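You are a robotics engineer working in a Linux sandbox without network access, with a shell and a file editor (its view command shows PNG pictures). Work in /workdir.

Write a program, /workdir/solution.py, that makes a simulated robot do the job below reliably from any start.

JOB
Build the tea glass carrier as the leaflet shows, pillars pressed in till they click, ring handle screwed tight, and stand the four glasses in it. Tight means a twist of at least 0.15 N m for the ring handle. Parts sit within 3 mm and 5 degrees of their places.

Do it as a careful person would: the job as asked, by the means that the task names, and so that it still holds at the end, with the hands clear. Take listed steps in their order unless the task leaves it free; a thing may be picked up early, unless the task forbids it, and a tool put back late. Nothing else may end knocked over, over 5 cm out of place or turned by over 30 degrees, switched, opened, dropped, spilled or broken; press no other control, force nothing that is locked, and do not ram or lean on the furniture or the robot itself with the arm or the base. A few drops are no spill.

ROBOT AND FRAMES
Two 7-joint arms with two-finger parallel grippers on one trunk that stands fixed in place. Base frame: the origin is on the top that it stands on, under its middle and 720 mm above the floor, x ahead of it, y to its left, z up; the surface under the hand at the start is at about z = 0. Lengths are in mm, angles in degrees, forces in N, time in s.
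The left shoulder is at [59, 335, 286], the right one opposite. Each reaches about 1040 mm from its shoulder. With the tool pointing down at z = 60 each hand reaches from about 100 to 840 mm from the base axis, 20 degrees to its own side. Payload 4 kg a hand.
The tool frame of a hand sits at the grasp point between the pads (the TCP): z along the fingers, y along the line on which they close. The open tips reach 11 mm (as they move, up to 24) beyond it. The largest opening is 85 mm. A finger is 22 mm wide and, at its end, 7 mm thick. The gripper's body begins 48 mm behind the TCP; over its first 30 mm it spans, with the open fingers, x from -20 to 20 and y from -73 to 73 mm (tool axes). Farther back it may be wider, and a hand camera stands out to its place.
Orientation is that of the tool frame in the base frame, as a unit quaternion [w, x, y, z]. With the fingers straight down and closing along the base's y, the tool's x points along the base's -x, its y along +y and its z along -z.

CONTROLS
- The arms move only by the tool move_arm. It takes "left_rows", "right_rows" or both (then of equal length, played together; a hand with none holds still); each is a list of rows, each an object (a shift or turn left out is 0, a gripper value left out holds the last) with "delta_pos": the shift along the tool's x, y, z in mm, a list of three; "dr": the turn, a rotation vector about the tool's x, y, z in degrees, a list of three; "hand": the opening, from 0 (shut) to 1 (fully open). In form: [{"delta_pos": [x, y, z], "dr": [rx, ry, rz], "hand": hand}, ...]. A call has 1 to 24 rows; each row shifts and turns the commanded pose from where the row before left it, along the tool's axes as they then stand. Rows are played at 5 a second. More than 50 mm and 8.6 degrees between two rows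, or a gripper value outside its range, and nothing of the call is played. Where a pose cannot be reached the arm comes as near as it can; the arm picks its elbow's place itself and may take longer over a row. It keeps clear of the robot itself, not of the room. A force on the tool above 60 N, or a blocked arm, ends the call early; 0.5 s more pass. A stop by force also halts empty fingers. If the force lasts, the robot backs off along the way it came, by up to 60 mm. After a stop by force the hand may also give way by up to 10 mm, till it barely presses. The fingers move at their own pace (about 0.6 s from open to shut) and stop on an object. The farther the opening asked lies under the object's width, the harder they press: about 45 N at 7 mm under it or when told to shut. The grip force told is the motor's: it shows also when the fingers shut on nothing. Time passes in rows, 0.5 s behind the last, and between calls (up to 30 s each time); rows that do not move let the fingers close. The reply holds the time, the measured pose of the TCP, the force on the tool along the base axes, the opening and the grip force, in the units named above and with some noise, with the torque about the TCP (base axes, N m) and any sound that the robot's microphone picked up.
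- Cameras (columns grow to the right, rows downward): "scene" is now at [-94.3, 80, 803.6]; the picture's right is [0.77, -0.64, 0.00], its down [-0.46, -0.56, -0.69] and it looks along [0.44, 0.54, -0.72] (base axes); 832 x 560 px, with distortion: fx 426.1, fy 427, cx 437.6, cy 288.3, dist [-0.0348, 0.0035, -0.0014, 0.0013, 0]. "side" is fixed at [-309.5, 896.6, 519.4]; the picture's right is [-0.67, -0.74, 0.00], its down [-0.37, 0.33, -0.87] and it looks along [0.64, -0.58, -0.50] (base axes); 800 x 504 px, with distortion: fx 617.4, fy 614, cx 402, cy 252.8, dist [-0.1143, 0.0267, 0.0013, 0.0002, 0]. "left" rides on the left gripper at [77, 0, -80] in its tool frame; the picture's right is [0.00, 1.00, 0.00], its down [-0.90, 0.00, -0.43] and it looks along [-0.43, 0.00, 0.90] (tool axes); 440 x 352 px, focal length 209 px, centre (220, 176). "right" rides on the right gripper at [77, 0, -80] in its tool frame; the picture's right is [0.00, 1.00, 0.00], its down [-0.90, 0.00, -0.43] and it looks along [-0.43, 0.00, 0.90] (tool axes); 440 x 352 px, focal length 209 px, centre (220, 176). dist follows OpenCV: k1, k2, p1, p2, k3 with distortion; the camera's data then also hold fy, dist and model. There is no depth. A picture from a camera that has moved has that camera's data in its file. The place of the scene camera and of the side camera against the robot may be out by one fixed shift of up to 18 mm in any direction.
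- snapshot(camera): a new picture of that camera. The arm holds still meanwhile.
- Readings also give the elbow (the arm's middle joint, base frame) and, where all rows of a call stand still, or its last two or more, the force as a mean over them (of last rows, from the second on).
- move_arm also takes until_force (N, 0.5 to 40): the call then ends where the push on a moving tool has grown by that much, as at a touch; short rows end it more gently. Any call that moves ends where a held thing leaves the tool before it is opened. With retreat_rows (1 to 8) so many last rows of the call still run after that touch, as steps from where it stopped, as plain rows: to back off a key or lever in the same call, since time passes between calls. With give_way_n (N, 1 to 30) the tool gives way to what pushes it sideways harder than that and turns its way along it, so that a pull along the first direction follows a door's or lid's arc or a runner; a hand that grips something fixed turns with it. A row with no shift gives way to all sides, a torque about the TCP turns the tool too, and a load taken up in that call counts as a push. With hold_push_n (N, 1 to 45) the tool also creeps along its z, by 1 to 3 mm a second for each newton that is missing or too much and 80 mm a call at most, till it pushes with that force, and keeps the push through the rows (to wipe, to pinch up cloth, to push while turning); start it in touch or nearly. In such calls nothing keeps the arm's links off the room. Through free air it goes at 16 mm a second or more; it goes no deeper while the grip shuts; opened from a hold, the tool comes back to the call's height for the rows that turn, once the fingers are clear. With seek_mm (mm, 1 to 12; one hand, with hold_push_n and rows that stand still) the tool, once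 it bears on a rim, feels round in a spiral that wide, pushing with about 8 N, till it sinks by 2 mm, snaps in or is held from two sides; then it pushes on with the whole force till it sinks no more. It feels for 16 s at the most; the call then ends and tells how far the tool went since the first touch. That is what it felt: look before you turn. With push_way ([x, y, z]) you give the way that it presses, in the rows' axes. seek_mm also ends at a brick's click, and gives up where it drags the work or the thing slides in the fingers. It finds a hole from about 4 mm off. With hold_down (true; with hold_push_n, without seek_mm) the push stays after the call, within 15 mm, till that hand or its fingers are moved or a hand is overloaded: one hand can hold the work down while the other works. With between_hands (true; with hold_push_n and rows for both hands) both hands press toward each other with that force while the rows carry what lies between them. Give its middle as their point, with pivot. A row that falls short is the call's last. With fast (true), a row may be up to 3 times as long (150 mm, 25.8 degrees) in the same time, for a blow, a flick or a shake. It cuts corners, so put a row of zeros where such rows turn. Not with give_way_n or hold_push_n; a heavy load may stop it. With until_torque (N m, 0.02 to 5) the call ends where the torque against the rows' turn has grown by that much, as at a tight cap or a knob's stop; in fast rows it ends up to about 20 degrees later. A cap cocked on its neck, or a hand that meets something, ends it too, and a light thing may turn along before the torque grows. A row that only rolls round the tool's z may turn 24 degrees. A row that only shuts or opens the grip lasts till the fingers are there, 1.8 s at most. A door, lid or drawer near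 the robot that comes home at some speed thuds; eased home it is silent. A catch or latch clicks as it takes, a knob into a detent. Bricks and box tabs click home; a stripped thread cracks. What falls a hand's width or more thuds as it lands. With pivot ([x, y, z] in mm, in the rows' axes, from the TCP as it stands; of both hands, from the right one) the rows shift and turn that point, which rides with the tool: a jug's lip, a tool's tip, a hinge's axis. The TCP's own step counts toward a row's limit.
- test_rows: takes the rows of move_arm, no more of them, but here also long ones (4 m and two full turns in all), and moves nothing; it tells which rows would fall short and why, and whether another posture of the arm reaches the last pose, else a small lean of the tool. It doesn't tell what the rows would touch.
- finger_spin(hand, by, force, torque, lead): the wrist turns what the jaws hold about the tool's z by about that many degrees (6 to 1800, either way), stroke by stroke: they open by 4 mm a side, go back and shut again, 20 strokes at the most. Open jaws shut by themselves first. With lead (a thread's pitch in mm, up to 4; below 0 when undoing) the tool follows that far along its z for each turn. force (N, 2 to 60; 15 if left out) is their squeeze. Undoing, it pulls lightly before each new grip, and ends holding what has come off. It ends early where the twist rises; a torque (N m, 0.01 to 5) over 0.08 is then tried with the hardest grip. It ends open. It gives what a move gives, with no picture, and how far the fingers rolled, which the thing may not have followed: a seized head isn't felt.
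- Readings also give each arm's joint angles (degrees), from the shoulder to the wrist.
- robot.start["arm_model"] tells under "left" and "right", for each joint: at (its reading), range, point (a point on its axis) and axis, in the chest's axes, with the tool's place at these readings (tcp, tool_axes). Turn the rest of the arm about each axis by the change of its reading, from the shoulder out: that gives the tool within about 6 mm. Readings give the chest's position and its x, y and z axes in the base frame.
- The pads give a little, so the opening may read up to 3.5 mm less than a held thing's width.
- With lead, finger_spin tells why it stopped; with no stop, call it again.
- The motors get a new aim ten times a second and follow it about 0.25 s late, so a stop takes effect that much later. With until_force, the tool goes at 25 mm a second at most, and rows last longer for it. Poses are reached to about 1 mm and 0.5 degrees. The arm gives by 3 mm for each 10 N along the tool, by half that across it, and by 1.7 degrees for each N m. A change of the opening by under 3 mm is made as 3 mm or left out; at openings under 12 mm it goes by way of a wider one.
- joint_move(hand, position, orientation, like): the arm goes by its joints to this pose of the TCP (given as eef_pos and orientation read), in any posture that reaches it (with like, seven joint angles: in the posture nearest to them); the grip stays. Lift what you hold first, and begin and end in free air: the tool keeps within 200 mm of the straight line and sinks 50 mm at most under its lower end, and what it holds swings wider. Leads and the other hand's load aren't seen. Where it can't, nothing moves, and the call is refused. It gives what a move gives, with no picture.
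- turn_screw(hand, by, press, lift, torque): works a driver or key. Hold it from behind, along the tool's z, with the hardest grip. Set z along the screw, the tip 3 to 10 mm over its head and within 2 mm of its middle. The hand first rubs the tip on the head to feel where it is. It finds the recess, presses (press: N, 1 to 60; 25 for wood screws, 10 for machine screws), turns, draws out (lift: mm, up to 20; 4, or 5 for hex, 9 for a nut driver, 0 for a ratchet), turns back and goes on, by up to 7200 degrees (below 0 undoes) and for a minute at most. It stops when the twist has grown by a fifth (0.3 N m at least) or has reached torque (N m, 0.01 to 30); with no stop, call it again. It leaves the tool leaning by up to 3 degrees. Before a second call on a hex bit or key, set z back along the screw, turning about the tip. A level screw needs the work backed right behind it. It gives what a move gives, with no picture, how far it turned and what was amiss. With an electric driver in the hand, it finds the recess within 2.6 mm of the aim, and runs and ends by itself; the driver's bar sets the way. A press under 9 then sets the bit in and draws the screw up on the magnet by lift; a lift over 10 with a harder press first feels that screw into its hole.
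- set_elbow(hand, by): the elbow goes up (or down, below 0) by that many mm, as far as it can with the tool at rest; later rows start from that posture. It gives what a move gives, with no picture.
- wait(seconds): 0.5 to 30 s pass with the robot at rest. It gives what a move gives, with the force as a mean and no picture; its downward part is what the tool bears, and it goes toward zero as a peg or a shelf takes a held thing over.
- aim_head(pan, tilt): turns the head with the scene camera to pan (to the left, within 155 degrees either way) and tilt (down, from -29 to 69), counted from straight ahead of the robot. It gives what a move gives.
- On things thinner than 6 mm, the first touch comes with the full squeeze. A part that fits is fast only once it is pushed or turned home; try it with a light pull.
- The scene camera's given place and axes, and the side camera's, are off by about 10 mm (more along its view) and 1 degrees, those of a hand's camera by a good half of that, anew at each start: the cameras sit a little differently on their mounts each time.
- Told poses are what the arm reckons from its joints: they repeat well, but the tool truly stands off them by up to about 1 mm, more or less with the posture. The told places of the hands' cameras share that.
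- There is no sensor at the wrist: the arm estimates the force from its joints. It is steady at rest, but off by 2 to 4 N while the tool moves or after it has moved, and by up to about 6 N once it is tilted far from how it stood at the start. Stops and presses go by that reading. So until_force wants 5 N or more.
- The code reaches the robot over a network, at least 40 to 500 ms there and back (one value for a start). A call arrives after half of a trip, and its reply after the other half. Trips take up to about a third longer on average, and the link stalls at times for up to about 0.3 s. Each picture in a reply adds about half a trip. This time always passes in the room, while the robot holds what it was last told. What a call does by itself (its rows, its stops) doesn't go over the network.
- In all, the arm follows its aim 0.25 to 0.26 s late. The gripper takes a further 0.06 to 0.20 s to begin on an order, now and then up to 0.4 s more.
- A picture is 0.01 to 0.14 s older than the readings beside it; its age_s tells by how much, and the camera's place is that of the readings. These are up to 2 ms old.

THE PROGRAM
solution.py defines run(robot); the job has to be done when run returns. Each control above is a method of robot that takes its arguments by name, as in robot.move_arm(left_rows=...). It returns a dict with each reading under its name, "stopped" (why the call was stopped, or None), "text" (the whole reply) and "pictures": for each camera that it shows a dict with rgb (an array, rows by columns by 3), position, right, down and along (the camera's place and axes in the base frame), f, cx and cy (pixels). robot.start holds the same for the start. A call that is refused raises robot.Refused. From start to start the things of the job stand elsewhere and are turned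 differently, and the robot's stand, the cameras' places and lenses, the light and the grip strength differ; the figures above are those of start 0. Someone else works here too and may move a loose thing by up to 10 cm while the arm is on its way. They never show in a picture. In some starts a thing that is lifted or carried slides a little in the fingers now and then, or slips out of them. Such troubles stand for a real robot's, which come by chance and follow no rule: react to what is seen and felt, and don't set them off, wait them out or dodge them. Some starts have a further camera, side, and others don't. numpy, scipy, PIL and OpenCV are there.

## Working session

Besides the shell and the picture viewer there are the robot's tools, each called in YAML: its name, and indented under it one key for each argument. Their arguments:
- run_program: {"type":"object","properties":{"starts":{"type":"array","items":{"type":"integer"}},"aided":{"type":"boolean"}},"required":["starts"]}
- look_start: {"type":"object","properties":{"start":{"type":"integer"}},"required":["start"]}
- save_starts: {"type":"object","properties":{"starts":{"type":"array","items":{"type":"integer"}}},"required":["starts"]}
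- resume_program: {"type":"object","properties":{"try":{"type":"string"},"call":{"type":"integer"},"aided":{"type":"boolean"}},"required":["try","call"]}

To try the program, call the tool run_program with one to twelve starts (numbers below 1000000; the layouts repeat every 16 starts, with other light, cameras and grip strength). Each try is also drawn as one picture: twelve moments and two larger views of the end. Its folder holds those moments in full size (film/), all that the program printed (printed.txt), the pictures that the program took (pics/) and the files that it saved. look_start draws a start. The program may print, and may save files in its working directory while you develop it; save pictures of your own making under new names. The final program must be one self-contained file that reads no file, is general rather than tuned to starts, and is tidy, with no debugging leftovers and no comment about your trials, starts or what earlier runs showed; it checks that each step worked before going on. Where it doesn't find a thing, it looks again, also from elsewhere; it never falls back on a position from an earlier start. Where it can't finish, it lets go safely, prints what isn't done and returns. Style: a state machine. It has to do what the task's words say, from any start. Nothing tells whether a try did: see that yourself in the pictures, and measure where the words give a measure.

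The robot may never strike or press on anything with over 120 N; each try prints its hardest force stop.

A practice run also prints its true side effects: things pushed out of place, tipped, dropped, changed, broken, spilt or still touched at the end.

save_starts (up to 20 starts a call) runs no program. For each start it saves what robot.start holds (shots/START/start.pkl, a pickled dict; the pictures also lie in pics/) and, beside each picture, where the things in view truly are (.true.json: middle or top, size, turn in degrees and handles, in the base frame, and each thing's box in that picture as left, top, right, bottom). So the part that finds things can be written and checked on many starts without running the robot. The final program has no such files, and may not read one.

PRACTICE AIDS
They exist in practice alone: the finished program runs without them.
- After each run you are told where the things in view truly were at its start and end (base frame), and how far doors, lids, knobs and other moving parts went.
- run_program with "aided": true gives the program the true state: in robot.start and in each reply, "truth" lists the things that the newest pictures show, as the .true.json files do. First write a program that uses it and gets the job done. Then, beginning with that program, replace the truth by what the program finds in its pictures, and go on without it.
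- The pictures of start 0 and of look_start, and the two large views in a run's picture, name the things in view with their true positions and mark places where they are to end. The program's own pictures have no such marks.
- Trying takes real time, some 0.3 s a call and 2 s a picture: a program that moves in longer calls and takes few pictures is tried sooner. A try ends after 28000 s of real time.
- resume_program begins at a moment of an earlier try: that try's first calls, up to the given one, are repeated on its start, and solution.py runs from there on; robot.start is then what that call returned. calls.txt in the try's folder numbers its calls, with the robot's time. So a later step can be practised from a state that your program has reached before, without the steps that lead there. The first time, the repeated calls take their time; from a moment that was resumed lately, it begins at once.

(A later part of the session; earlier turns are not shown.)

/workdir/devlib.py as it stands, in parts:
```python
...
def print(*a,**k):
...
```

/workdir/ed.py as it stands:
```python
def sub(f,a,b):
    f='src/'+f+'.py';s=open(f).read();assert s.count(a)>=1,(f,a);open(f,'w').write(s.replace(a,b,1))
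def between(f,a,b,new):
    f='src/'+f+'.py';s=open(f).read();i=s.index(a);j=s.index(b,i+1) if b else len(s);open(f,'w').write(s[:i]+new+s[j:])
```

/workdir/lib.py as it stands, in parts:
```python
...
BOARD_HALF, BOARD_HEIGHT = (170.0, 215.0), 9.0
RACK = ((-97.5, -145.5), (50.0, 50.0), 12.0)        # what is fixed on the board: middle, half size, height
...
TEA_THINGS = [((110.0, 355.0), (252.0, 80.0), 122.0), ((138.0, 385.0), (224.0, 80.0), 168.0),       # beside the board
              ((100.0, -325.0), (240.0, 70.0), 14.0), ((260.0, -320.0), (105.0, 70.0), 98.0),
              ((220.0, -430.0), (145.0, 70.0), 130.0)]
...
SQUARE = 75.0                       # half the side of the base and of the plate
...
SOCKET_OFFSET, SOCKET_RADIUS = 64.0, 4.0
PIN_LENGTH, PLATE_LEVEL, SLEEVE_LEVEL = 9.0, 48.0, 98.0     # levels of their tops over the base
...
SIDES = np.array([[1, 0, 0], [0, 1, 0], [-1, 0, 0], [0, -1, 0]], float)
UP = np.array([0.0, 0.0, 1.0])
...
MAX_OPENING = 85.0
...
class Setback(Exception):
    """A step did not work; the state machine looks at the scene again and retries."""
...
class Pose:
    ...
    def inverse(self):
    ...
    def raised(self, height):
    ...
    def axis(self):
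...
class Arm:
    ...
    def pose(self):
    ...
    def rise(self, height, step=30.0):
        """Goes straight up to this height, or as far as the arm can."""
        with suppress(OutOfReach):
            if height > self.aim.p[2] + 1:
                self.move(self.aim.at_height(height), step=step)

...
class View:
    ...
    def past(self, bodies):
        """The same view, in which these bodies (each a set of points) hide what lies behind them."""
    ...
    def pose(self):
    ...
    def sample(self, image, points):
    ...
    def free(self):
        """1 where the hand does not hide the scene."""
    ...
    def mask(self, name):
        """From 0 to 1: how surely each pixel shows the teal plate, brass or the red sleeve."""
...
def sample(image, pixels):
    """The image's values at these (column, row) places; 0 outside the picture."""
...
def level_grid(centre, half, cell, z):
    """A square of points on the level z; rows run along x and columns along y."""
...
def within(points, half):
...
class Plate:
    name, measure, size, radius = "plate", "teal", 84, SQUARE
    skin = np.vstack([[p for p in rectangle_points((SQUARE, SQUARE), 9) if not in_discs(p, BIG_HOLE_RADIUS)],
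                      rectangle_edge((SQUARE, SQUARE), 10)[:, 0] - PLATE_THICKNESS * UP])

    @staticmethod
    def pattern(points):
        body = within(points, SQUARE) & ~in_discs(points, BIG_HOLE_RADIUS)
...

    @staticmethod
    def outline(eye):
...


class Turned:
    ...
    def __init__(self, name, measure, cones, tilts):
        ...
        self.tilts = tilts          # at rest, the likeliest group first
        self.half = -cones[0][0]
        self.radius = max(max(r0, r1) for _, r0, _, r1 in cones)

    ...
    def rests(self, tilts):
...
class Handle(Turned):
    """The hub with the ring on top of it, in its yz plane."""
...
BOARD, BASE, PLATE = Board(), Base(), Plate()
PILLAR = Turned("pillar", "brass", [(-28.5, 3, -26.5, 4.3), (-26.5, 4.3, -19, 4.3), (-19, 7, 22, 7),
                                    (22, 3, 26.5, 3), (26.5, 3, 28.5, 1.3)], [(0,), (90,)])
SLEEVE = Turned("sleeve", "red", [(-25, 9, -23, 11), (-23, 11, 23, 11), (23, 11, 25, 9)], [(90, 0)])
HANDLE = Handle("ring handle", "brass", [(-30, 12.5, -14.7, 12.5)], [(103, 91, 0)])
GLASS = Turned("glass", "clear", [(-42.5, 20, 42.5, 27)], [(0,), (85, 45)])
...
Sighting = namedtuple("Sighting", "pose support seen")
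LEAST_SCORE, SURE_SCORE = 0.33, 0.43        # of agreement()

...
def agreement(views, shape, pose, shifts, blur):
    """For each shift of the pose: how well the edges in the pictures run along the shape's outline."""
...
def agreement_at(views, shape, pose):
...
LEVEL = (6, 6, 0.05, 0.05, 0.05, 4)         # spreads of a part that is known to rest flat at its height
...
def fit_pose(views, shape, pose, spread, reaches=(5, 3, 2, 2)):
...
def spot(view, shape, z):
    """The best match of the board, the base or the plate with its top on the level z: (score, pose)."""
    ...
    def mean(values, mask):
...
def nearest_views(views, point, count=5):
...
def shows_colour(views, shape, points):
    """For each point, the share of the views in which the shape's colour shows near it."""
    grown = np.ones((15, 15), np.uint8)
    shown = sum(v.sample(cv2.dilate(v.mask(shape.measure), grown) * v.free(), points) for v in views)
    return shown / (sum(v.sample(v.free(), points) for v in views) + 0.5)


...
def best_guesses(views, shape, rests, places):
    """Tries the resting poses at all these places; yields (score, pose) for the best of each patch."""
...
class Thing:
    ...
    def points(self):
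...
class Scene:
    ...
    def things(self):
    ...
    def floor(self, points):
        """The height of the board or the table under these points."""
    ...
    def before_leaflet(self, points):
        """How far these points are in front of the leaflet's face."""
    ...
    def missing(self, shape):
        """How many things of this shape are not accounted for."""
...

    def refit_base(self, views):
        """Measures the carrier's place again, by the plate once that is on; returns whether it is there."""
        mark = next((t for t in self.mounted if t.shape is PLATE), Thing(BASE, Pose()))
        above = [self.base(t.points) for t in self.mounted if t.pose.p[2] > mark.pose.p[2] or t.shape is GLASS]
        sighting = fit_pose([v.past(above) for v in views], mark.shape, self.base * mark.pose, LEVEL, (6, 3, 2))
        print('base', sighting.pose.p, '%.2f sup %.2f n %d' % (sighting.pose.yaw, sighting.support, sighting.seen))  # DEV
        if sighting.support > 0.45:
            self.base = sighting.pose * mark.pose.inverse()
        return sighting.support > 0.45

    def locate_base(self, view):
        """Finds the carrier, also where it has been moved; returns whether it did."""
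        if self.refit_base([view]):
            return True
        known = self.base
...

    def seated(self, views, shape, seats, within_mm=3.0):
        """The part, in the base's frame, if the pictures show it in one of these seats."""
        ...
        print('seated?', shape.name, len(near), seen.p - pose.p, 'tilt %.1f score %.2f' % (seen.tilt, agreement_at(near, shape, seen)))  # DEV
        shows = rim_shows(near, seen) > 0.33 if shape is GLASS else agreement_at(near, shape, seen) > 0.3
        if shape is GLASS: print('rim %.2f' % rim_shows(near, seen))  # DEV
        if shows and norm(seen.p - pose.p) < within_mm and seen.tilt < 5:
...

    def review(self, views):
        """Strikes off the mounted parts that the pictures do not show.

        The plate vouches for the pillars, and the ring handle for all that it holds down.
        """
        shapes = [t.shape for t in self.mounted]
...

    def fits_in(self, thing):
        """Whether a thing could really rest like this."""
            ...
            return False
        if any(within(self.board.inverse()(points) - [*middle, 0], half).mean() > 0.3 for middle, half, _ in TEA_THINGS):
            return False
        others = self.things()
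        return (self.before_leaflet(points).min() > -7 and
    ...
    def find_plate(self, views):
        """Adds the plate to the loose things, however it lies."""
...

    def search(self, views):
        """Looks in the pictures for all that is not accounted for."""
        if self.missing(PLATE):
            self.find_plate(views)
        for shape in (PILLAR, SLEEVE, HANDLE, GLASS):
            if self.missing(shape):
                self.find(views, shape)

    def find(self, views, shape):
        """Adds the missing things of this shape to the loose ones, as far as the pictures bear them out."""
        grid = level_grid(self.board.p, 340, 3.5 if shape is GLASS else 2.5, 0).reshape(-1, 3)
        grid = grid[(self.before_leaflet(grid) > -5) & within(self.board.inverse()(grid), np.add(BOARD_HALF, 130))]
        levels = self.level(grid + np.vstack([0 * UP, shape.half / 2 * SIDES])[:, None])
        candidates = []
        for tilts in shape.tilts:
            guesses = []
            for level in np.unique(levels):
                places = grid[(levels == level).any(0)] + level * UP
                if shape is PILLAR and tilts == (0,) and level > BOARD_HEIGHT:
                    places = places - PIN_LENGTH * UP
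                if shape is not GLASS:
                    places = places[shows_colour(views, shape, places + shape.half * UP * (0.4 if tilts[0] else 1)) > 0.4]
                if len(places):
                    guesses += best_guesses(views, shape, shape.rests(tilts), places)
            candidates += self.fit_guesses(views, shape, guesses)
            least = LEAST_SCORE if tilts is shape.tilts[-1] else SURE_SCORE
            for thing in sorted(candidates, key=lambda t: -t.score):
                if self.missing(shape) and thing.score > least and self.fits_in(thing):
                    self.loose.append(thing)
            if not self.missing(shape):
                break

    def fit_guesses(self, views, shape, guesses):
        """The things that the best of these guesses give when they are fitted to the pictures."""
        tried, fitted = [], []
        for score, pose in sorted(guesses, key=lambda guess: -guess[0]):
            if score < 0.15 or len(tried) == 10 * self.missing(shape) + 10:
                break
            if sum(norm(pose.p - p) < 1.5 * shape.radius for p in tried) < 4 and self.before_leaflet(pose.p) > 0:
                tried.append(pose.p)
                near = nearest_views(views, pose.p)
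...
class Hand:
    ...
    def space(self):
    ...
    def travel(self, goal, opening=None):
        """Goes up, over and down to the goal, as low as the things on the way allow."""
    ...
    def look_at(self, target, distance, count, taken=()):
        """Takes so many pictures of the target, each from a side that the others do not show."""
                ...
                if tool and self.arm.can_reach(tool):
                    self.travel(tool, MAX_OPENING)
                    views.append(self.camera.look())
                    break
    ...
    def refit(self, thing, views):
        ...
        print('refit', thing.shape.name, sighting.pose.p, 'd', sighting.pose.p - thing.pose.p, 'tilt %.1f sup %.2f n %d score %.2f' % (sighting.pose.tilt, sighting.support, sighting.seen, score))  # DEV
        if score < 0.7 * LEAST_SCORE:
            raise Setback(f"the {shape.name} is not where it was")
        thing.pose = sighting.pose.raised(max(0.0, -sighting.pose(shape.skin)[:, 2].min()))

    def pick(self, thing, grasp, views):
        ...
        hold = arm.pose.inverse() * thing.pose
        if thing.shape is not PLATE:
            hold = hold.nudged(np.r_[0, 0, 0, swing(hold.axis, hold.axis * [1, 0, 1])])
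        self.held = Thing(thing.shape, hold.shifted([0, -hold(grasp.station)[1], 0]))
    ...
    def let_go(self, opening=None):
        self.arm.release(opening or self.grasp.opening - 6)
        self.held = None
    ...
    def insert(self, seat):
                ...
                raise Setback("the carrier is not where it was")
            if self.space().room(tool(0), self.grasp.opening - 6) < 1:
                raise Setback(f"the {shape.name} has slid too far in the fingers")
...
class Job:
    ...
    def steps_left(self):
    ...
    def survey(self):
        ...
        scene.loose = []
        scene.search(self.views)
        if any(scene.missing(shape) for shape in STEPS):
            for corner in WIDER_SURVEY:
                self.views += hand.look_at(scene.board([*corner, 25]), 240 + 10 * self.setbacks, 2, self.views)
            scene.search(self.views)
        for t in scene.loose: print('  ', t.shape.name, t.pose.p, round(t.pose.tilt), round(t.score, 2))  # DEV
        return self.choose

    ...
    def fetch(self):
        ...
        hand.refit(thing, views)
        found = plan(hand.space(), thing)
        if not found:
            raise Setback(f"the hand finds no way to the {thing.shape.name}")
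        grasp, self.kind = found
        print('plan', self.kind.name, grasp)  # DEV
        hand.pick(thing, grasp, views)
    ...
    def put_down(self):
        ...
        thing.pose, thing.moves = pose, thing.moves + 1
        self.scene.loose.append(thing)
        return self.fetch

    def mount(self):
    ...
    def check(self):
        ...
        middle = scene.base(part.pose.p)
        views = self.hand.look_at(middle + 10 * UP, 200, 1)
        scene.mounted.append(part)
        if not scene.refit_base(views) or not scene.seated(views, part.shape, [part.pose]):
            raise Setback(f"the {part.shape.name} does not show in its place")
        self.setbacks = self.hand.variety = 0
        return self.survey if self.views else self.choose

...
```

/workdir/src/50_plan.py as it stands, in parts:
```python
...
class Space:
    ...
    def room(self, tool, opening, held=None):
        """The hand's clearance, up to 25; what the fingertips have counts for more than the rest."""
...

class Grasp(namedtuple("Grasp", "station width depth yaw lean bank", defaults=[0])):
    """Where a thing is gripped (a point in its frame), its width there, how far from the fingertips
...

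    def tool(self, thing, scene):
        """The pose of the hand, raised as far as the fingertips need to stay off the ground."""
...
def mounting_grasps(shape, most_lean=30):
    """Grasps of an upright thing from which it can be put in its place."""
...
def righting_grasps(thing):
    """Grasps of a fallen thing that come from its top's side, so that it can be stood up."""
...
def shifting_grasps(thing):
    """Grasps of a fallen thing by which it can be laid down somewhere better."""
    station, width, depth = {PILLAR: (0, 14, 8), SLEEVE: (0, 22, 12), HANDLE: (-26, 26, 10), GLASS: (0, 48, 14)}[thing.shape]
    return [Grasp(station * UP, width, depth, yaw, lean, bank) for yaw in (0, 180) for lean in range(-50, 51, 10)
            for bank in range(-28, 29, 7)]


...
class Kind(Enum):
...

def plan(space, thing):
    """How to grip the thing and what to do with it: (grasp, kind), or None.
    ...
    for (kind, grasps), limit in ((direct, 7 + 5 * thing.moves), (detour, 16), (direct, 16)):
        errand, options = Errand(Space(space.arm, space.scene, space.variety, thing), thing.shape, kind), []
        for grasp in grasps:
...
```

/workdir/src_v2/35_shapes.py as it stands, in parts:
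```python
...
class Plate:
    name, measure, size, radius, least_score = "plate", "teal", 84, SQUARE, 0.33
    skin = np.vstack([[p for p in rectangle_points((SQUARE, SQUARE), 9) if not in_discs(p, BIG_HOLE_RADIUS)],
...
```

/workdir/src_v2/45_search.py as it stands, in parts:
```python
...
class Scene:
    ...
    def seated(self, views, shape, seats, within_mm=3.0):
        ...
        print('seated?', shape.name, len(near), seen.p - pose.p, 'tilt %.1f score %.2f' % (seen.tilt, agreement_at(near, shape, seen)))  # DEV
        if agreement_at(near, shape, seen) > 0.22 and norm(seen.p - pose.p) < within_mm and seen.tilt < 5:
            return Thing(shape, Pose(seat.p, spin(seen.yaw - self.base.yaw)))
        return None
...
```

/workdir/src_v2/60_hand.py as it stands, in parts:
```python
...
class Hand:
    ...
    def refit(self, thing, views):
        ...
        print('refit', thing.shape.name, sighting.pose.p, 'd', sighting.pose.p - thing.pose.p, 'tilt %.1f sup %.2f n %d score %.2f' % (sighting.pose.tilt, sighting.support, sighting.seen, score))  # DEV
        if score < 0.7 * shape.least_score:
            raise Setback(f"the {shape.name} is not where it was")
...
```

```bash
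cd /workdir && cp -r src src_v3 && python3 - <<'EOF'
from ed import *
# ---- search
sub('45_search','''v.sample(cv2.dilate(v.mask(shape.measure), grown) * v.free(), points)''','''v.sample(cv2.dilate(v.mask(shape.measure) * v.free(), grown), points)''')
between('45_search','    def refit_base(self, views):','    def locate_base(','''    def refit_base(self, views):
        """Measures the carrier's place again, by the plate where that is on; returns whether it is there."""
        shapes = [t.shape for t in self.mounted]
        marks = [(BASE, 0)] * (PLATE not in shapes) + [(PLATE, PLATE_LEVEL)] * (shapes.count(PILLAR) == 4)
        for shape, level in marks:
            above = [self.base(t.points) for t in self.mounted if t.pose.p[2] > level or t.shape is GLASS]
            sighting = fit_pose([v.past(above) for v in views], shape, self.base.raised(level), LEVEL, (6, 3, 2))
            print('base', sighting.pose.p, '%.2f sup %.2f n %d' % (sighting.pose.yaw, sighting.support, sighting.seen))  # DEV
            if sighting.support > 0.45:
                self.base = sighting.pose.raised(-level)
                return True
        return False

''')
sub('45_search','''agreement_at(near, shape, seen) > 0.3
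''','''agreement_at(near, shape, seen) > 0.2
''')
between('45_search','    def review(self, views):','    def fits_in(','''    def review(self, views):
        """Strikes off the glasses that the pictures no longer show in the carrier."""
        self.mounted = [t for t in self.mounted if t.shape is not GLASS or self.seated(views, GLASS, [t.pose])]

''')
sub('45_search','''        if any(within(self.board.inverse()(points) - [*middle, 0], half).mean() > 0.3 for middle, half, _ in TEA_THINGS):
            return False
''','''        local = self.board.inverse()(points)
        if shape is GLASS and any(within(local - [*middle, 0], half).mean() > 0.3 for middle, half, _ in TEA_THINGS):
            return False
        if shape is PILLAR and thing.upright and cdist([thing.pose.p[:2]], self.base(SOCKET_OFFSET * SIDES)[:, :2]).min() < 6:
            return False
''')
between('45_search','    def search(self, views):','    def fit_guesses(','''    def search(self, views):
        """Looks in the pictures for all that is not accounted for, first for what shows clearly."""
        if self.missing(PLATE):
            self.find_plate(views)
        for sure, shape in itertools.product((True, False), (PILLAR, SLEEVE, HANDLE, GLASS)):
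            if self.missing(shape):
                self.find(views, shape, SURE_SCORE if sure else shape.least_score)

    def past_lookalikes(self, views, shape):
        """The views, with the known things of this shape's colour blanked out."""
        known = [t.points for t in self.things() if t.shape.measure == shape.measure != "clear"]
        return [v.past(known) for v in views] if known else views

    def find(self, views, shape, least):
        """Adds the missing things of this shape to the loose ones, as far as the pictures bear them out."""
        grid = level_grid(self.board.p, 340, 3.5 if shape is GLASS else 2.5, 0).reshape(-1, 3)
        grid = grid[(self.before_leaflet(grid) > -5) & within(self.board.inverse()(grid), np.add(BOARD_HALF, 130))]
        levels = self.level(grid + np.vstack([0 * UP, shape.half / 2 * SIDES])[:, None])
        candidates = []
        for tilts in shape.tilts:
            guesses, rest = [], self.past_lookalikes(views, shape)
            for level in np.unique(levels):
                places = grid[(levels == level).any(0)] + level * UP
                if shape is PILLAR and tilts == (0,) and level == BOARD_HEIGHT + RACK[2]:
                    places = np.vstack([places, places - PIN_LENGTH * UP])
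                if shape is not GLASS:
                    places = places[shows_colour(rest, shape, places + shape.half * UP * (0.4 if tilts[0] else 1)) > 0.4]
                if len(places):
                    guesses += best_guesses(rest, shape, shape.rests(tilts), places)
            candidates += self.fit_guesses(rest, shape, guesses)
            bar = least if tilts is shape.tilts[-1] else SURE_SCORE
            for thing in sorted(candidates, key=lambda t: -t.score):
                if self.missing(shape) and thing.score > bar and self.fits_in(thing):
                    near = self.past_lookalikes(nearest_views(views, thing.pose.p), shape)
                    if agreement_at(near, shape, thing.pose) > shape.least_score:
                        self.loose.append(thing)
            if not self.missing(shape):
                break

''')
sub('45_search','''            if score < 0.15 or''','''            if score < 0.45 * shape.least_score or''')
sub('35_shapes','''LEAST_SCORE, SURE_SCORE = 0.33, 0.43        # of agreement()''','''SURE_SCORE = 0.43           # of agreement(); under its least_score a shape is taken not to be there''')
sub('35_shapes','''    name, measure, size, radius = "plate", "teal", 84, SQUARE''','''    name, measure, size, radius, least_score = "plate", "teal", 84, SQUARE, 0.33''')
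sub('35_shapes','''        self.half = -cones[0][0]
''','''        self.least_score = 0.33 if measure == "clear" else 0.2
        self.half = -cones[0][0]
''')
sub('60_hand','''score < 0.7 * LEAST_SCORE''','''score < 0.7 * shape.least_score''')
sub('60_hand','''        thing.pose = sighting.pose.raised(max(0.0, -sighting.pose(shape.skin)[:, 2].min()))
''','''        points = sighting.pose(shape.skin)
        thing.pose = sighting.pose.raised(max(0.0, self.scene.floor(points).min() - points[:, 2].min()))
''')
sub('60_hand','''                    self.travel(tool, MAX_OPENING)
                    views.append''','''                    with suppress(OutOfReach):
                        self.travel(tool, MAX_OPENING)
                    views.append''')
sub('60_hand','''        if thing.shape is not PLATE:
            hold =''','''        if thing.shape is not PLATE and abs(hold.axis[1]) < 0.7:
            hold =''')
sub('60_hand','''opening or self.grasp.opening - 6''','''opening or self.grasp.release''')
sub('60_hand','''room(tool(0), self.grasp.opening - 6)''','''room(tool(0), self.grasp.release)''')
# ---- plan
between('50_plan','class Grasp(','    def tool(self, thing, scene):','''class Grasp(namedtuple("Grasp", "station width depth yaw lean bank play", defaults=[0, 26])):
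    """Where a thing is gripped (a point in its frame), its width there, how far from the fingertips
    that point lies on the pads, the hand's yaw against the thing, its lean in the pads' plane, how
    far it is banked round a lying thing, and how much wider than the thing the fingers open."""

    @property
    def opening(self):
        return min(MAX_OPENING, self.width + self.play)

    @property
    def release(self):
        return max(self.opening - 6, self.width + 9)

''')
sub('50_plan','''    return [Grasp(station * UP, width, depth, yaw, lean, bank) for yaw in (0, 180) for lean in range(-50, 51, 10)
            for bank in range(-28, 29, 7)]
''','''    return [Grasp(station * UP, width, depth, yaw, lean, bank, 18) for yaw in (0, 180) for lean in range(-50, 51, 10)
            for bank in range(-28, 29, 7)]


def tight_grasps(thing):
    """More such grasps, for where there is little room: barely open, off the middle, or end to end."""
    shape = thing.shape
    stations = {PILLAR: ((-12, 14), (0, 14), (14, 14)), SLEEVE: ((-14, 22), (0, 22), (14, 22)),
                HANDLE: ((-28, 26), (-21, 26), (Handle.RING_Z, 45)), GLASS: ((-22, 44), (0, 48), (20, 51))}[shape]
    grasps = [Grasp(station * UP, width, 14 if shape is GLASS else 8, yaw, lean, bank, 10) for station, width in stations
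              for yaw in (0, 180) for lean in range(-45, 46, 15) for bank in range(-30, 31, 10)
              if not (bank and station == Handle.RING_Z)]
    if shape in (PILLAR, SLEEVE) and abs(thing.pose.tilt - 90) < 6:
        grasps += [Grasp(0 * UP, 2 * shape.half, 8, yaw, lean, 0, 12) for yaw in (90, 270) for lean in range(-40, 41, 10)]
    return grasps
''')
between('50_plan','def plan(space, thing):','        errand, options','''def plan(space, thing, due=True):
    """How to grip the thing and what to do with it: (grasp, kind), or None.

    A thing that is hard to get at, or that is not due but in the way, is taken to a better spot.
    """
    if thing.upright:
        direct, detour = (Kind.MOUNT, mounting_grasps(thing.shape)), (Kind.STAND, mounting_grasps(thing.shape, 40))
        last_resort = (Kind.STAND, [grasp._replace(play=10) for grasp in detour[1]])
    else:
        direct = (Kind.MOUNT if thing.shape is PILLAR else Kind.STAND, righting_grasps(thing))
        detour, last_resort = (Kind.LAY, shifting_grasps(thing)), (Kind.LAY, tight_grasps(thing))
    for (kind, grasps), limit in ((direct, 7 + 5 * thing.moves), (detour, 16), (direct, 16), (last_resort, 16)):
        if kind is Kind.MOUNT and not due:
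            continue
''')
# ---- job
sub('70_job','''            scene.search(self.views)
        for t in scene.loose: print''','''            scene.search(self.views)
        if doubtful := [t for t in scene.loose if t.shape in self.steps_left()[:1] and t.score < SURE_SCORE + 0.07]:
            for thing in doubtful:
                self.views += hand.look_at(thing.pose.p, 200, 3)
            scene.loose = [t for t in scene.loose if t not in doubtful]
            scene.search(self.views)
        for t in scene.loose: print''')
sub('70_job','''        found = plan(hand.space(), thing)
        if not found:
            raise Setback(f"the hand finds no way to the {thing.shape.name}")
        grasp, self.kind = found
''','''        due = thing.shape is self.steps_left()[0]
        if not (found := plan(hand.space(), thing, due)):
            if due and (other := self.scene.neighbour(thing)):
                self.target = other
                return self.fetch
            raise Setback(f"the hand finds no way to the {thing.shape.name}")
        grasp, self.kind = found
''')
sub('70_job','''        self.scene.loose.append(thing)
        return self.fetch
''','''        self.scene.loose.append(thing)
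        return self.fetch if thing.shape is self.steps_left()[0] else self.choose
''')
sub('45_search','''    def refit_base(self, views):''','''    def neighbour(self, thing):
        """The nearest loose thing of another kind that crowds this one and has not been moved yet, or None."""
        gaps = {t: cdist(t.points, thing.points).min() for t in self.loose
                if t.shape not in (thing.shape, PLATE) and not t.moves}
        return min((t for t in gaps if gaps[t] < 60), key=gaps.get, default=None)

    def refit_base(self, views):''')
sub('70_job','''        views = self.hand.look_at(middle + 10 * UP, 200, 1)
        scene.mounted.append(part)
        if not scene.refit_base(views) or not scene.seated(views, part.shape, [part.pose]):
''','''        scene.mounted.append(part)
        views = self.hand.look_at(middle + 10 * UP, 200, 1 + min(self.setbacks, 2))
        if not scene.refit_base(views) or not scene.seated(views, part.shape, [part.pose]):
            scene.mounted.remove(part)
''')
EOF
grep -n "LEAST_SCORE" src/*; sed -n '/^def plan/,$p' src/50_plan.py; cat t_survey.py | head -20; ls o*.py; head -30 o8.py
```

```text
def plan(space, thing, due=True):
    """How to grip the thing and what to do with it: (grasp, kind), or None.

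    A thing that is hard to get at, or that is not due but in the way, is taken to a better spot.
    """
    if thing.upright:
        direct, detour = (Kind.MOUNT, mounting_grasps(thing.shape)), (Kind.STAND, mounting_grasps(thing.shape, 40))
        last_resort = (Kind.STAND, [grasp._replace(play=10) for grasp in detour[1]])
    else:
        direct = (Kind.MOUNT if thing.shape is PILLAR else Kind.STAND, righting_grasps(thing))
        detour, last_resort = (Kind.LAY, shifting_grasps(thing)), (Kind.LAY, tight_grasps(thing))
    for (kind, grasps), limit in ((direct, 7 + 5 * thing.moves), (detour, 16), (direct, 16), (last_resort, 16)):
        if kind is Kind.MOUNT and not due:
            continue
        errand, options = Errand(Space(space.arm, space.scene, space.variety, thing), thing.shape, kind), []
        for grasp in grasps:
            tool = grasp.tool(thing, space.scene)
            least = pick_cost(space, thing, grasp) + space.effort(tool) + 6 * abs(tool.R[2, 1])
            least += abs(grasp.lean) / 15 if thing.upright or kind is Kind.LAY else 0
            goal = partial(errand.best_goal, tool.inverse() * thing.pose, grasp.opening)
            options.append((least, cache(lambda goal=goal: goal()[0]), grasp))
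        for _ in range(16):
            total, grasp = cheapest(options, limit)
            print(kind.name, 'cost', total)  # DEV
            if not grasp:
                break
            tool = grasp.tool(thing, space.scene)
            if space.arm.can_reach(tool.at_height(max(200, space.arm.aim.p[2])), tool):
                return grasp, kind
            options = [option for option in options if option[2] is not grasp]
    return None


def gaze(arm,target,eye_dir,height,yaw,lean=(0,0)):
    R=tool_orientation(yaw,lean)
    d=R@unit([-0.2,0,1.0])
    eye=np.array(target)-d*(height-target[2])/-d[2]
    return Pose(eye-R@[77,0,-80],R)
def run(robot):
    L=Arm(robot,'left');Rr=Arm(robot,'right');cam=Camera(L)
    Rr.move(Rr.pose.at_height(max(330,Rr.pose.p[2])),Pose([330,-330,360],tool_orientation(-60)))
    L.reply=Rr.reply
    L.move(L.pose.at_height(380),Pose([420,290,400],tool_orientation(180)))
    v=cam.look()
    s,base=spot_square(v,29,False);s2,plate=spot_square(v,25,True)
    print(s,base.p,base.yaw,s2,plate.p,plate.yaw)
    az=heading(base.p-L.shoulder)
    views=[v]
    for roll,lean in [(-120,0),(-40,0),(40,0),(120,0),(0,25),(0,-20)]:
        R=tool_orientation(az-180-roll,spin(az)[:2,:2]@[0,-lean])
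        p=Pose(base.p-R[:,2]*165,R)
        L.move(p);L.play([{}]); views.append(cam.look());print(roll,L.read('joint angles'))
    base,fit=calibrate(cam,views,base);cam.slack=3
o1.py
o2.py
o3.py
o4.py
o5.py
o6.py
o7.py
o8.py
o9.py
off.py
from off import *
import sys
def held_of(run,i):
    d=pickle.load(open(f'runs/{run}/view{i:03d}.pkl','rb'));n,p,R=d['held'];return {s.name:s for s in STEPS}[n],Pose(p,R)
if __name__=='__main__':
  ims=[]
  for run,first,idx in (('015_start32',37,(37,38,41)),('015_start42',32,(32,33,36)),('015_start42',19,(19,20))):
    cam,V=load(run);sh,h=held_of(run,first)
    for i in idx:
        im=overlay(V[i],sh,V[i].tool*h,sc=5);c=(V[i].project((V[i].tool*h).p)*5).astype(int)
        ims.append(im[c[1]-200:c[1]+280,c[0]-170:c[0]+170])
  sheet(ims,4)
```

```bash
cd /workdir && wc -l src/*.py && cat build.py && cat devlib.py && cat t_drop.py && cat src/10_core.py src/20_arm.py
```

```text
  192 src/10_core.py
  195 src/20_arm.py
  141 src/30_camera.py
  285 src/35_shapes.py
   37 src/40_square.py
  258 src/45_search.py
  255 src/50_plan.py
  218 src/60_hand.py
  320 src/70_job.py
 1901 total
import sys,glob
s=''.join(open(f).read() for f in sorted(glob.glob('src/*.py')))
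open('lib.py','w').write(s)
for f in sys.argv[1:]: s+='\n'+open(f).read()
open('solution.py','w').write(s.rstrip('\n')+'\n')
# ---- dev hooks
import pickle as _pk
np.set_printoptions(precision=2,suppress=True,linewidth=200)
_N=[0]; _LAST={}
import builtins as _b
def print(*a,**k):
    with open('log.txt','a') as f: _b.print(*a,file=f,**k)
_TN={'pillar':'brass pillar','plate':'teal hole plate','sleeve':'red sleeve','ring handle':'ring handle','glass':'tea glass'}
def _look(self):
    o=self.arm.robot.snapshot(camera=self.arm.side)
    pic=o["pictures"][self.arm.side]
    v=View(self,pic,self.arm.pose,self.arm.opening)
    v.truth=o.get('truth'); v.n=_N[0]
    h=_LAST.get('hand');h=h and h.held
    _pk.dump(dict(pic=pic,tool=(v.tool.p,v.tool.R),opening=v.opening,truth=o.get('truth'),corr=(self.correction.p,self.correction.R),t=self.arm.reply['t'],gain=self.gain,joints=self.arm.read('joint angles'),held=h and (h.shape.name,h.pose.p,h.pose.R)),open('view%03d.pkl'%_N[0],'wb'))
    _N[0]+=1
    return v
Camera.look=_look
def _err(view,shape,pose):
    T=[t for t in view.truth or [] if t['name']==_TN[shape.name]]
    if not T: return ''
    t=min(T,key=lambda t:norm(t['centre']-pose.p))
    return 'v%d true-est %s tilt %s/%.1f'%(view.n,np.round(t['centre']-pose.p,1),t.get('tilt'),pose.tilt)
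_rh=Hand.refit_held
def _rh2(self,view):
    _LAST['hand']=self;r=_rh(self,view);print('     ',_err(view,self.held.shape,view.tool*self.held.pose),'moved %.1f'%r);return r
Hand.refit_held=_rh2
_rf=Hand.refit
def _rf2(self,thing,views):
    _LAST['hand']=self
    try: _rf(self,thing,views)
    finally: views and print('     ',_err(views[-1],thing.shape,thing.pose))
Hand.refit=_rf2
_pl=Arm.play
def _pl2(self,rows,**o):
    r=_pl(self,rows,**o)
    if 'heard' in r['text'] and 'snap' not in r['text']: print('HEARD',r['t'],r['text'].split('heard')[1][:80])
    return r
Arm.play=_pl2
_choose=Job.choose
def _dump(self):
    P=lambda p:(p.p.tolist(),p.R.tolist());sc=self.scene
    d=dict(t=self.arm.reply['t'],corr=P(self.camera.correction),gain=self.camera.gain.tolist(),board=P(sc.board),leaflet=sc.leaflet,base=P(sc.base),
           loose=[(t.shape.name,P(t.pose)) for t in sc.loose],mounted=[(t.shape.name,P(t.pose)) for t in sc.mounted],model=self.robot.start.get('arm_model'))
    open('state%02d%s.txt'%(len(sc.mounted),'_%d'%self.all_setbacks if self.setbacks else ''),'w').write(repr(d))
    return _choose(self)
_dump.__name__='choose';Job.choose=_dump
# ---- drop stress test
_DROP={}; _PEND=[None]
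_tr=Hand.travel
def _tr2(self,goal,opening=None):
    _LAST['hand']=self
    if self.held and _DROP.get(self.held.shape.name):
        k=_DROP[self.held.shape.name].pop(0)
        if k: _PEND[0]=k
    try: return _tr(self,goal,opening)
    finally: _PEND[0]=None
Hand.travel=_tr2
_pl3=Arm.play
def _pl4(self,rows,**o):
    if _PEND[0] is not None and self.side=='left':
        k=_PEND[0]
        if k<len(rows):
            _PEND[0]=None;w=self.opening
            rows=rows[:k+3];rows[k]=dict(rows[k],hand=min(1,(w+10)/85))
            _pl3(self,rows);print('DROPPED',_LAST['hand'].held.shape.name,self.pose.p)
            _pl3(self,[{'hand':max(0,(w-12)/85)}]);self.aim=self.pose
            raise Setback('dropped on purpose')
        _PEND[0]-=len(rows)
    return _pl3(self,rows,**o)
Arm.play=_pl4
_ch2=Job.choose
def _ch3(self):
    if len(self.scene.mounted)>=_STOP: return self.finish
    return _ch2(self)
_ch3.__name__='choose';Job.choose=_ch3
_STOP=6
def run(robot):
    rng=np.random.default_rng(int(np.asarray(robot.start['pictures']['left']['rgb']).sum())%100000)
    r=lambda:int(rng.integers(2,10))
    _DROP.update({'pillar':[0]*int(rng.integers(0,4))+[r()],'plate':[r()],'sleeve':[r()]});print(_DROP)
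    Job(robot).run()
"""Builds the tea glass carrier and stands the four glasses in it.

The left arm does the work with its hand camera; the right arm keeps out of the way.
Lengths are in mm and angles in degrees, in the robot's base frame unless said otherwise.
"""
import copy
import itertools
from collections import namedtuple
from contextlib import suppress
from enum import Enum
from functools import cache, cached_property, lru_cache, partial, wraps

import cv2
import numpy as np
from scipy.spatial.distance import cdist
from scipy.spatial.transform import Rotation

# ---------------------------------------------------------------------------------------------
# The kit
# ---------------------------------------------------------------------------------------------

BOARD_HALF, BOARD_HEIGHT = (170.0, 215.0), 9.0
RACK = ((-97.5, -145.5), (50.0, 50.0), 12.0)        # what is fixed on the board: middle, half size, height
RAILS = [((-93.0, y), (65.0, 16.0), 10.0) for y in (-64.0, 64.0)]
TEA_THINGS = [((110.0, 355.0), (252.0, 80.0), 122.0), ((138.0, 385.0), (224.0, 80.0), 168.0),       # beside the board
              ((100.0, -325.0), (240.0, 70.0), 14.0), ((260.0, -320.0), (105.0, 70.0), 98.0),
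              ((220.0, -430.0), (145.0, 70.0), 130.0)]
LEAFLET_HALF_WIDTH, LEAFLET_LENGTH, LEAFLET_LEAN = 215.0, 326.0, 35.0
SQUARE = 75.0                       # half the side of the base and of the plate
BASE_HEIGHT = 20.0
SEAT_OFFSET, CORK_RADIUS = 40.0, 22.1
CORK_COLOUR = np.array([170.0, 134.0, 87.0])
SOCKET_OFFSET, SOCKET_RADIUS = 64.0, 4.0
PIN_LENGTH, PLATE_LEVEL, SLEEVE_LEVEL = 9.0, 48.0, 98.0     # levels of their tops over the base
ROD_RADIUS, ROD_HEIGHT = 4.0, 107.0
PLATE_THICKNESS, BIG_HOLE_RADIUS = 6.0, 25.6
CORNERS = np.array([[1, 1, 0], [-1, 1, 0], [-1, -1, 0], [1, -1, 0]], float)
SIDES = np.array([[1, 0, 0], [0, 1, 0], [-1, 0, 0], [0, -1, 0]], float)

UP = np.array([0.0, 0.0, 1.0])
FINGERS_DOWN = np.diag([-1.0, 1.0, -1.0])
MAX_OPENING = 85.0
CAMERA_PLACE = np.array([77.0, 0.0, -80.0])


class Setback(Exception):
    """A step did not work; the state machine looks at the scene again and retries."""


class OutOfReach(Setback):
    """The arm came only part of the way."""


# ---------------------------------------------------------------------------------------------
# Geometry
# ---------------------------------------------------------------------------------------------

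def norm(v):
    return float(np.linalg.norm(v))


def unit(v):
    v = np.asarray(v, float)
    return v / np.maximum(np.linalg.norm(v, axis=-1, keepdims=True), 1e-9)


def rotation(vector):
    """The matrix of a rotation vector."""
    return cv2.Rodrigues(np.radians(np.asarray(vector, float)))[0]


def rotation_vector(matrix):
    return Rotation.from_matrix(matrix).as_rotvec(degrees=True)


def spin(yaw):
    return rotation([0, 0, yaw])


def heading(v):
    return float(np.degrees(np.arctan2(v[1], v[0])))


def wrapped(angle):
    return (angle + 180) % 360 - 180


def angle_between(a, b):
    return float(np.degrees(np.arccos(np.clip(unit(a) @ unit(b), -1, 1))))


def swing(a, b):
    """The rotation vector of the shortest turn that takes direction a to direction b."""
    return unit(np.cross(a, b)) * angle_between(a, b)


def circle(count):
    t = np.linspace(0, 2 * np.pi, count, endpoint=False)
    return np.c_[np.cos(t), np.sin(t), np.zeros(count)]


class Pose:
    """A place and an orientation; pose * other chains them, pose(points) maps points."""

    def __init__(self, p=(0, 0, 0), R=np.eye(3)):
        self.p, self.R = np.array(p, float), np.array(R, float)

    def __mul__(self, other):
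        return Pose(self(other.p), self.R @ other.R)

    def __call__(self, points):
        return np.asarray(points, float) @ self.R.T + self.p

    def inverse(self):
        return Pose(-self.R.T @ self.p, self.R.T)

    def shifted(self, offset):
        return Pose(self.p + offset, self.R)

    def raised(self, height):
        return self.shifted(height * UP)

    def at_height(self, z):
        return self.raised(z - self.p[2])

    def nudged(self, change):
        """Shifted by change[:3] and turned about its own origin by change[3:]."""
        return Pose(self.p + change[:3], rotation(change[3:6]) @ self.R)

    @property
    def axis(self):
        return self.R[:, 2]

    @property
    def yaw(self):
        return heading(self.R[:, 0])

    @property
    def tilt(self):
        return angle_between(self.axis, UP)


def tool_orientation(yaw, lean=(0, 0)):
    """Fingers down, turned by yaw about the vertical, then leant by a level rotation vector."""
    return rotation([lean[0], lean[1], 0]) @ spin(yaw) @ FINGERS_DOWN


def tool_angles(R):
    """The lean (two numbers) and the yaw of a tool orientation."""
    lean = swing(-UP, R[:, 2])
    return np.array([lean[0], lean[1], heading((rotation(lean).T @ R @ FINGERS_DOWN)[:, 0])])


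def fingertip(opening):
    """How far the fingertips reach beyond the TCP at this opening."""
    return min(24.5, np.sqrt(57.15 ** 2 - (opening / 2 - 4.9) ** 2) - 32.0)


@lru_cache(maxsize=64)
def hand_boxes(opening):
    """The hand as boxes (low corner, high corner) in the tool frame, those of the fingertips first."""
    tip, half = fingertip(opening), opening / 2

    def span(z):
        return np.interp(z, (-85, tip - 46), (max(68, half + 31), half + 31))

    finger = [((-11, half, tip - 8), (11, half + 8, tip)),
              ((-11, half, tip - 38), (11, half + 14, tip - 8)),
              ((-15, half, tip - 52), (15, span(tip - 52), tip - 38)),
              ((-17, half, -48), (17, span(-48), tip - 52))]
    fingers = [box for a, b in finger for box in ((a, b), ((a[0], -b[1], a[2]), (b[0], -a[1], b[2])))]
    body = [((-20, -span(low), low), (20, span(low), high)) for low, high in ((-62, -48), (-100, -62))]
    body += [((-38, -38, -190), (38, 38, -85)),
             ((-62, -62, -380), (62, 62, -190)),
             ((-54, -19, -122), (-30, 19, -78)),
             ((30, -14, -120), (96, 14, -76)),
             ((30, -48, -168), (74, 48, -128))]
    return np.array(fingers + body, float)


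@cache
def swept_tips(width, opening):
    """Points that the fingertips pass, in the tool frame, as they shut from this opening to this width."""
    return np.array([(x, side * (w / 2 + y), fingertip(w) - z) for w in np.linspace(width, opening, 3)
                     for x in (-11, -4, 4, 11) for y in (0, 8) for z in (0, 8) for side in (-1, 1)])


def box_corners(boxes):
    pick = np.array(list(itertools.product((0, 1), repeat=3)))
    return boxes[:, pick, np.arange(3)]


# ---------------------------------------------------------------------------------------------
# Motion
# ---------------------------------------------------------------------------------------------

class Arm:
    """Moves one arm through poses in the base frame and keeps its newest readings."""

    UPPER_ARM, FOREARM, HAND = 420.8, 314.3, 309.6
    EASY_POSTURE = [0, 10, 0, 90, 0, 80, 0]
    ROWS_PER_CALL = 24

    def __init__(self, robot, side):
        self.robot, self.side = robot, side
        model = robot.start["arm_model"][side]
        self.shoulder = np.add(model["point"][1], robot.start["chest position"])
        self.roll_sign = np.sign(np.dot(model["axis"][6], np.array(model["tool_axes"])[2]))
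        self.reply = robot.start
        self.aim = self.pose
        self.clicks = 0

    def read(self, name):
        return np.array(self.reply[f"{self.side}_{name}"], float)

    @property
    def pose(self):
        w, x, y, z = self.read("orientation")
        return Pose(self.read("eef_pos"), Rotation.from_quat([x, y, z, w]).as_matrix())

    @property
    def opening(self):
        return float(self.read("gripper_width"))

    @cached_property
    def column(self):
        """Points of the arm's own foot and shoulder."""
        return np.vstack([(46 if drop > 60 else 54) * circle(20) + self.shoulder - drop * UP for drop in range(-45, 286, 15)])

    def wrist(self, pose):
        return pose.p - self.HAND * pose.axis - self.shoulder

    def roll(self, pose, near=0.0):
        """The last joint's angle at this pose with the elbow up, within half a turn of near."""
        return wrapped(heading(self.wrist(pose)) - 180 - tool_angles(pose.R)[2] - near) + near

    def elbow(self, pose):
        """The elbow's highest place, from the shoulder, for this pose."""
        wrist = self.wrist(pose)
        distance, level = norm(wrist), norm(wrist[:2])
        rise = np.arctan2(wrist[2], level) + np.arccos(np.clip(
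            (self.UPPER_ARM ** 2 + distance ** 2 - self.FOREARM ** 2) / (2 * self.UPPER_ARM * distance), -1, 1))
        return self.UPPER_ARM * np.r_[np.cos(rise) * wrist[:2] / level, np.sin(rise)]

    def strain(self, pose):
        """Near 0 for a pose in easy reach, 1 or more for one at a joint's limit or where the wrist may flip."""
        wrist = self.wrist(pose)
        distance = norm(wrist)
        if not 245 < distance < 725 or norm(wrist[:2]) < 120:
            return 9.0
        forearm, across = unit(wrist - self.elbow(pose)), unit(np.cross(UP, wrist))
        bend = angle_between(forearm, pose.axis)
        twist = abs(heading([np.cross(across, forearm) @ pose.axis, across @ pose.axis]))
        return max(0.0, (290 - distance) / 38, (distance - 670) / 50, (bend - 95) / 18, (30 - bend) / 15,
                   (twist - 55) / 35, (abs(self.roll(pose)) + twist / 3 - 135) / 35)

    @property
    def flipped(self):
        """Whether the wrist or the shoulder has gone over into a posture with little room to turn."""
        joints = self.read("joint angles")
        return joints[5] < 0 or abs(joints[[0, 2, 4]]).max() > 125

    def path(self, poses, step, turn):
        """Poses on the way from the present aim through these, at most step and turn apart.

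        Place, lean and yaw change evenly, and the yaw goes the way round that the wrist allows.
        """
        here = np.r_[self.aim.p, tool_angles(self.aim.R)]
        roll = self.roll(self.aim, self.roll_sign * self.read("joint angles")[6])
        here[5] = heading(self.wrist(self.aim)) - 180 - roll
        way = []
        for pose in poses:
            change = np.r_[pose.p, tool_angles(pose.R)] - here
            change[5] = wrapped(change[5])
            if abs(change[5]) > 15:
                change[5] = heading(self.wrist(pose)) - 180 - self.roll(pose) - here[5]
            count = int(np.ceil(max(norm(change[:3]) / step, norm(change[3:]) / turn, 1e-6)))
            for c in np.linspace(here, here + change, count + 1)[1:]:
                way.append(Pose(c[:3], tool_orientation(c[5], c[3:5])))
            here = here + change
        return way

    @staticmethod
    def _rows(start, way):
        steps = [a.inverse() * b for a, b in zip([start] + way, way)]
        return [{"delta_pos": s.p.tolist(), "dr": rotation_vector(s.R).tolist()} for s in steps]

    def play(self, rows, **options):
        self.reply = self.robot.move_arm(**{f"{self.side}_rows": rows}, **options)
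        self.clicks += "snap" in self.reply["text"]
        return self.reply

    def can_reach(self, *poses):
        """Whether the arm can go through these poses from where it is."""
        step, turn = 120.0, 40.0
        while len(way := self.path(poses, step, turn)) > self.ROWS_PER_CALL:
            step, turn = 1.3 * step, 1.3 * turn
        try:
            reply = self.robot.test_rows(**{f"{self.side}_rows": self._rows(self.aim, way)})
        except self.robot.Refused:
            return False
        return "fall short" not in reply["text"]

    def move(self, *poses, step=40.0, turn=8.0, opening=None, **options):
        """Goes through the poses. Returns whether a touch that was asked for ended the move."""
        way = self.path(poses, step, turn)
        way += way[-1:] * (not options)
        calls = int(np.ceil(len(way) / (self.ROWS_PER_CALL if options else 14)))
        for call, indices in enumerate(np.array_split(np.arange(len(way)), calls)):
            if call and not options:
                self.raise_elbow()
            part = [way[k] for k in indices]
            rows = self._rows(self.aim, part)
            if opening is not None:
                rows[0]["hand"] = opening / MAX_OPENING
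            reply = self.play(rows, **options)
            error = part[-1].inverse() * self.pose
            on_course = norm(error.p) < 1.3 and norm(rotation_vector(error.R)) < 0.5
            self.aim = part[-1] if on_course and not reply["stopped"] else self.pose
            if reply["stopped"] and "as was asked" in reply["stopped"]:
                return True
            if reply["stopped"]:
                raise Setback(f"the move was stopped ({reply['stopped']})")
            if "out of reach" in reply["text"]:
                self.aim = self.pose
                if norm(error.p) > 8 or norm(rotation_vector(error.R)) > 3:
                    raise OutOfReach("a pose is out of reach")
        return False

    def push(self, force, rows, **options):
        """Plays the rows while pushing straight down with this force."""
        reply = self.play(rows, hold_push_n=force, push_way=(-UP @ self.pose.R).tolist(), **options)
        self.aim = self.pose
        return reply

    def settle(self, pose, within=0.45):
        """Trims away what is left between the measured pose and this one."""
        for _ in range(3):
            error = self.pose.inverse() * pose
            if norm(error.p) < within and norm(rotation_vector(error.R)) < 0.3:
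                break
            self.aim = self.pose
            self.move(pose)
        self.aim = pose

    def grip(self, opening):
        """Drives the fingers toward this opening and returns the one that they reach."""
        self.play([{"hand": float(np.clip(opening / MAX_OPENING, 0, 1))}])
        return self.opening

    def raise_elbow(self):
        """Takes the elbow back up if it has sunk toward the things on the table."""
        sunk = (self.shoulder + self.elbow(self.aim))[2] - self.read("elbow")[2]
        if sunk > 70:
            with suppress(self.robot.Refused):
                self.reply = self.robot.set_elbow(hand=self.side, by=sunk - 10)
            print('elbow', round(sunk), self.read('elbow')[2], self.pose.p - self.aim.p, self.read('joint angles'))  # DEV
            self.aim = self.pose

    def rise(self, height, step=30.0):
        """Goes straight up to this height, or as far as the arm can."""
        with suppress(OutOfReach):
            if height > self.aim.p[2] + 1:
                self.move(self.aim.at_height(height), step=step)

    def unwind(self, place):
        """Goes by the joints toward an easy posture, with the fingers down at this place high above the things."""
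        print('UNWIND', self.read('joint angles'))  # DEV
        self.rise(330)
        if self.aim.p[2] < 280:
            self.move(Pose(self.aim.p + 60 * UP, tool_orientation(tool_angles(self.aim.R)[2])))
            self.rise(330)
        x, y, z, w = Rotation.from_matrix(tool_orientation(heading(place - self.shoulder) - 180)).as_quat()
        for posture in ({"like": self.EASY_POSTURE}, {}, {"like": self.EASY_POSTURE}):
            with suppress(self.robot.Refused):
                self.reply = self.robot.joint_move(hand=self.side, position=list(place), orientation=[w, x, y, z], **posture)
                if posture:
                    break
        print('UNWOUND', self.read('joint angles'), self.pose.p)  # DEV
        self.aim = self.pose

    def release(self, opening):
        """Opens the fingers; the arm then relaxes, and goes on from where that leaves it."""
        self.grip(opening)
        self.aim = self.pose
```

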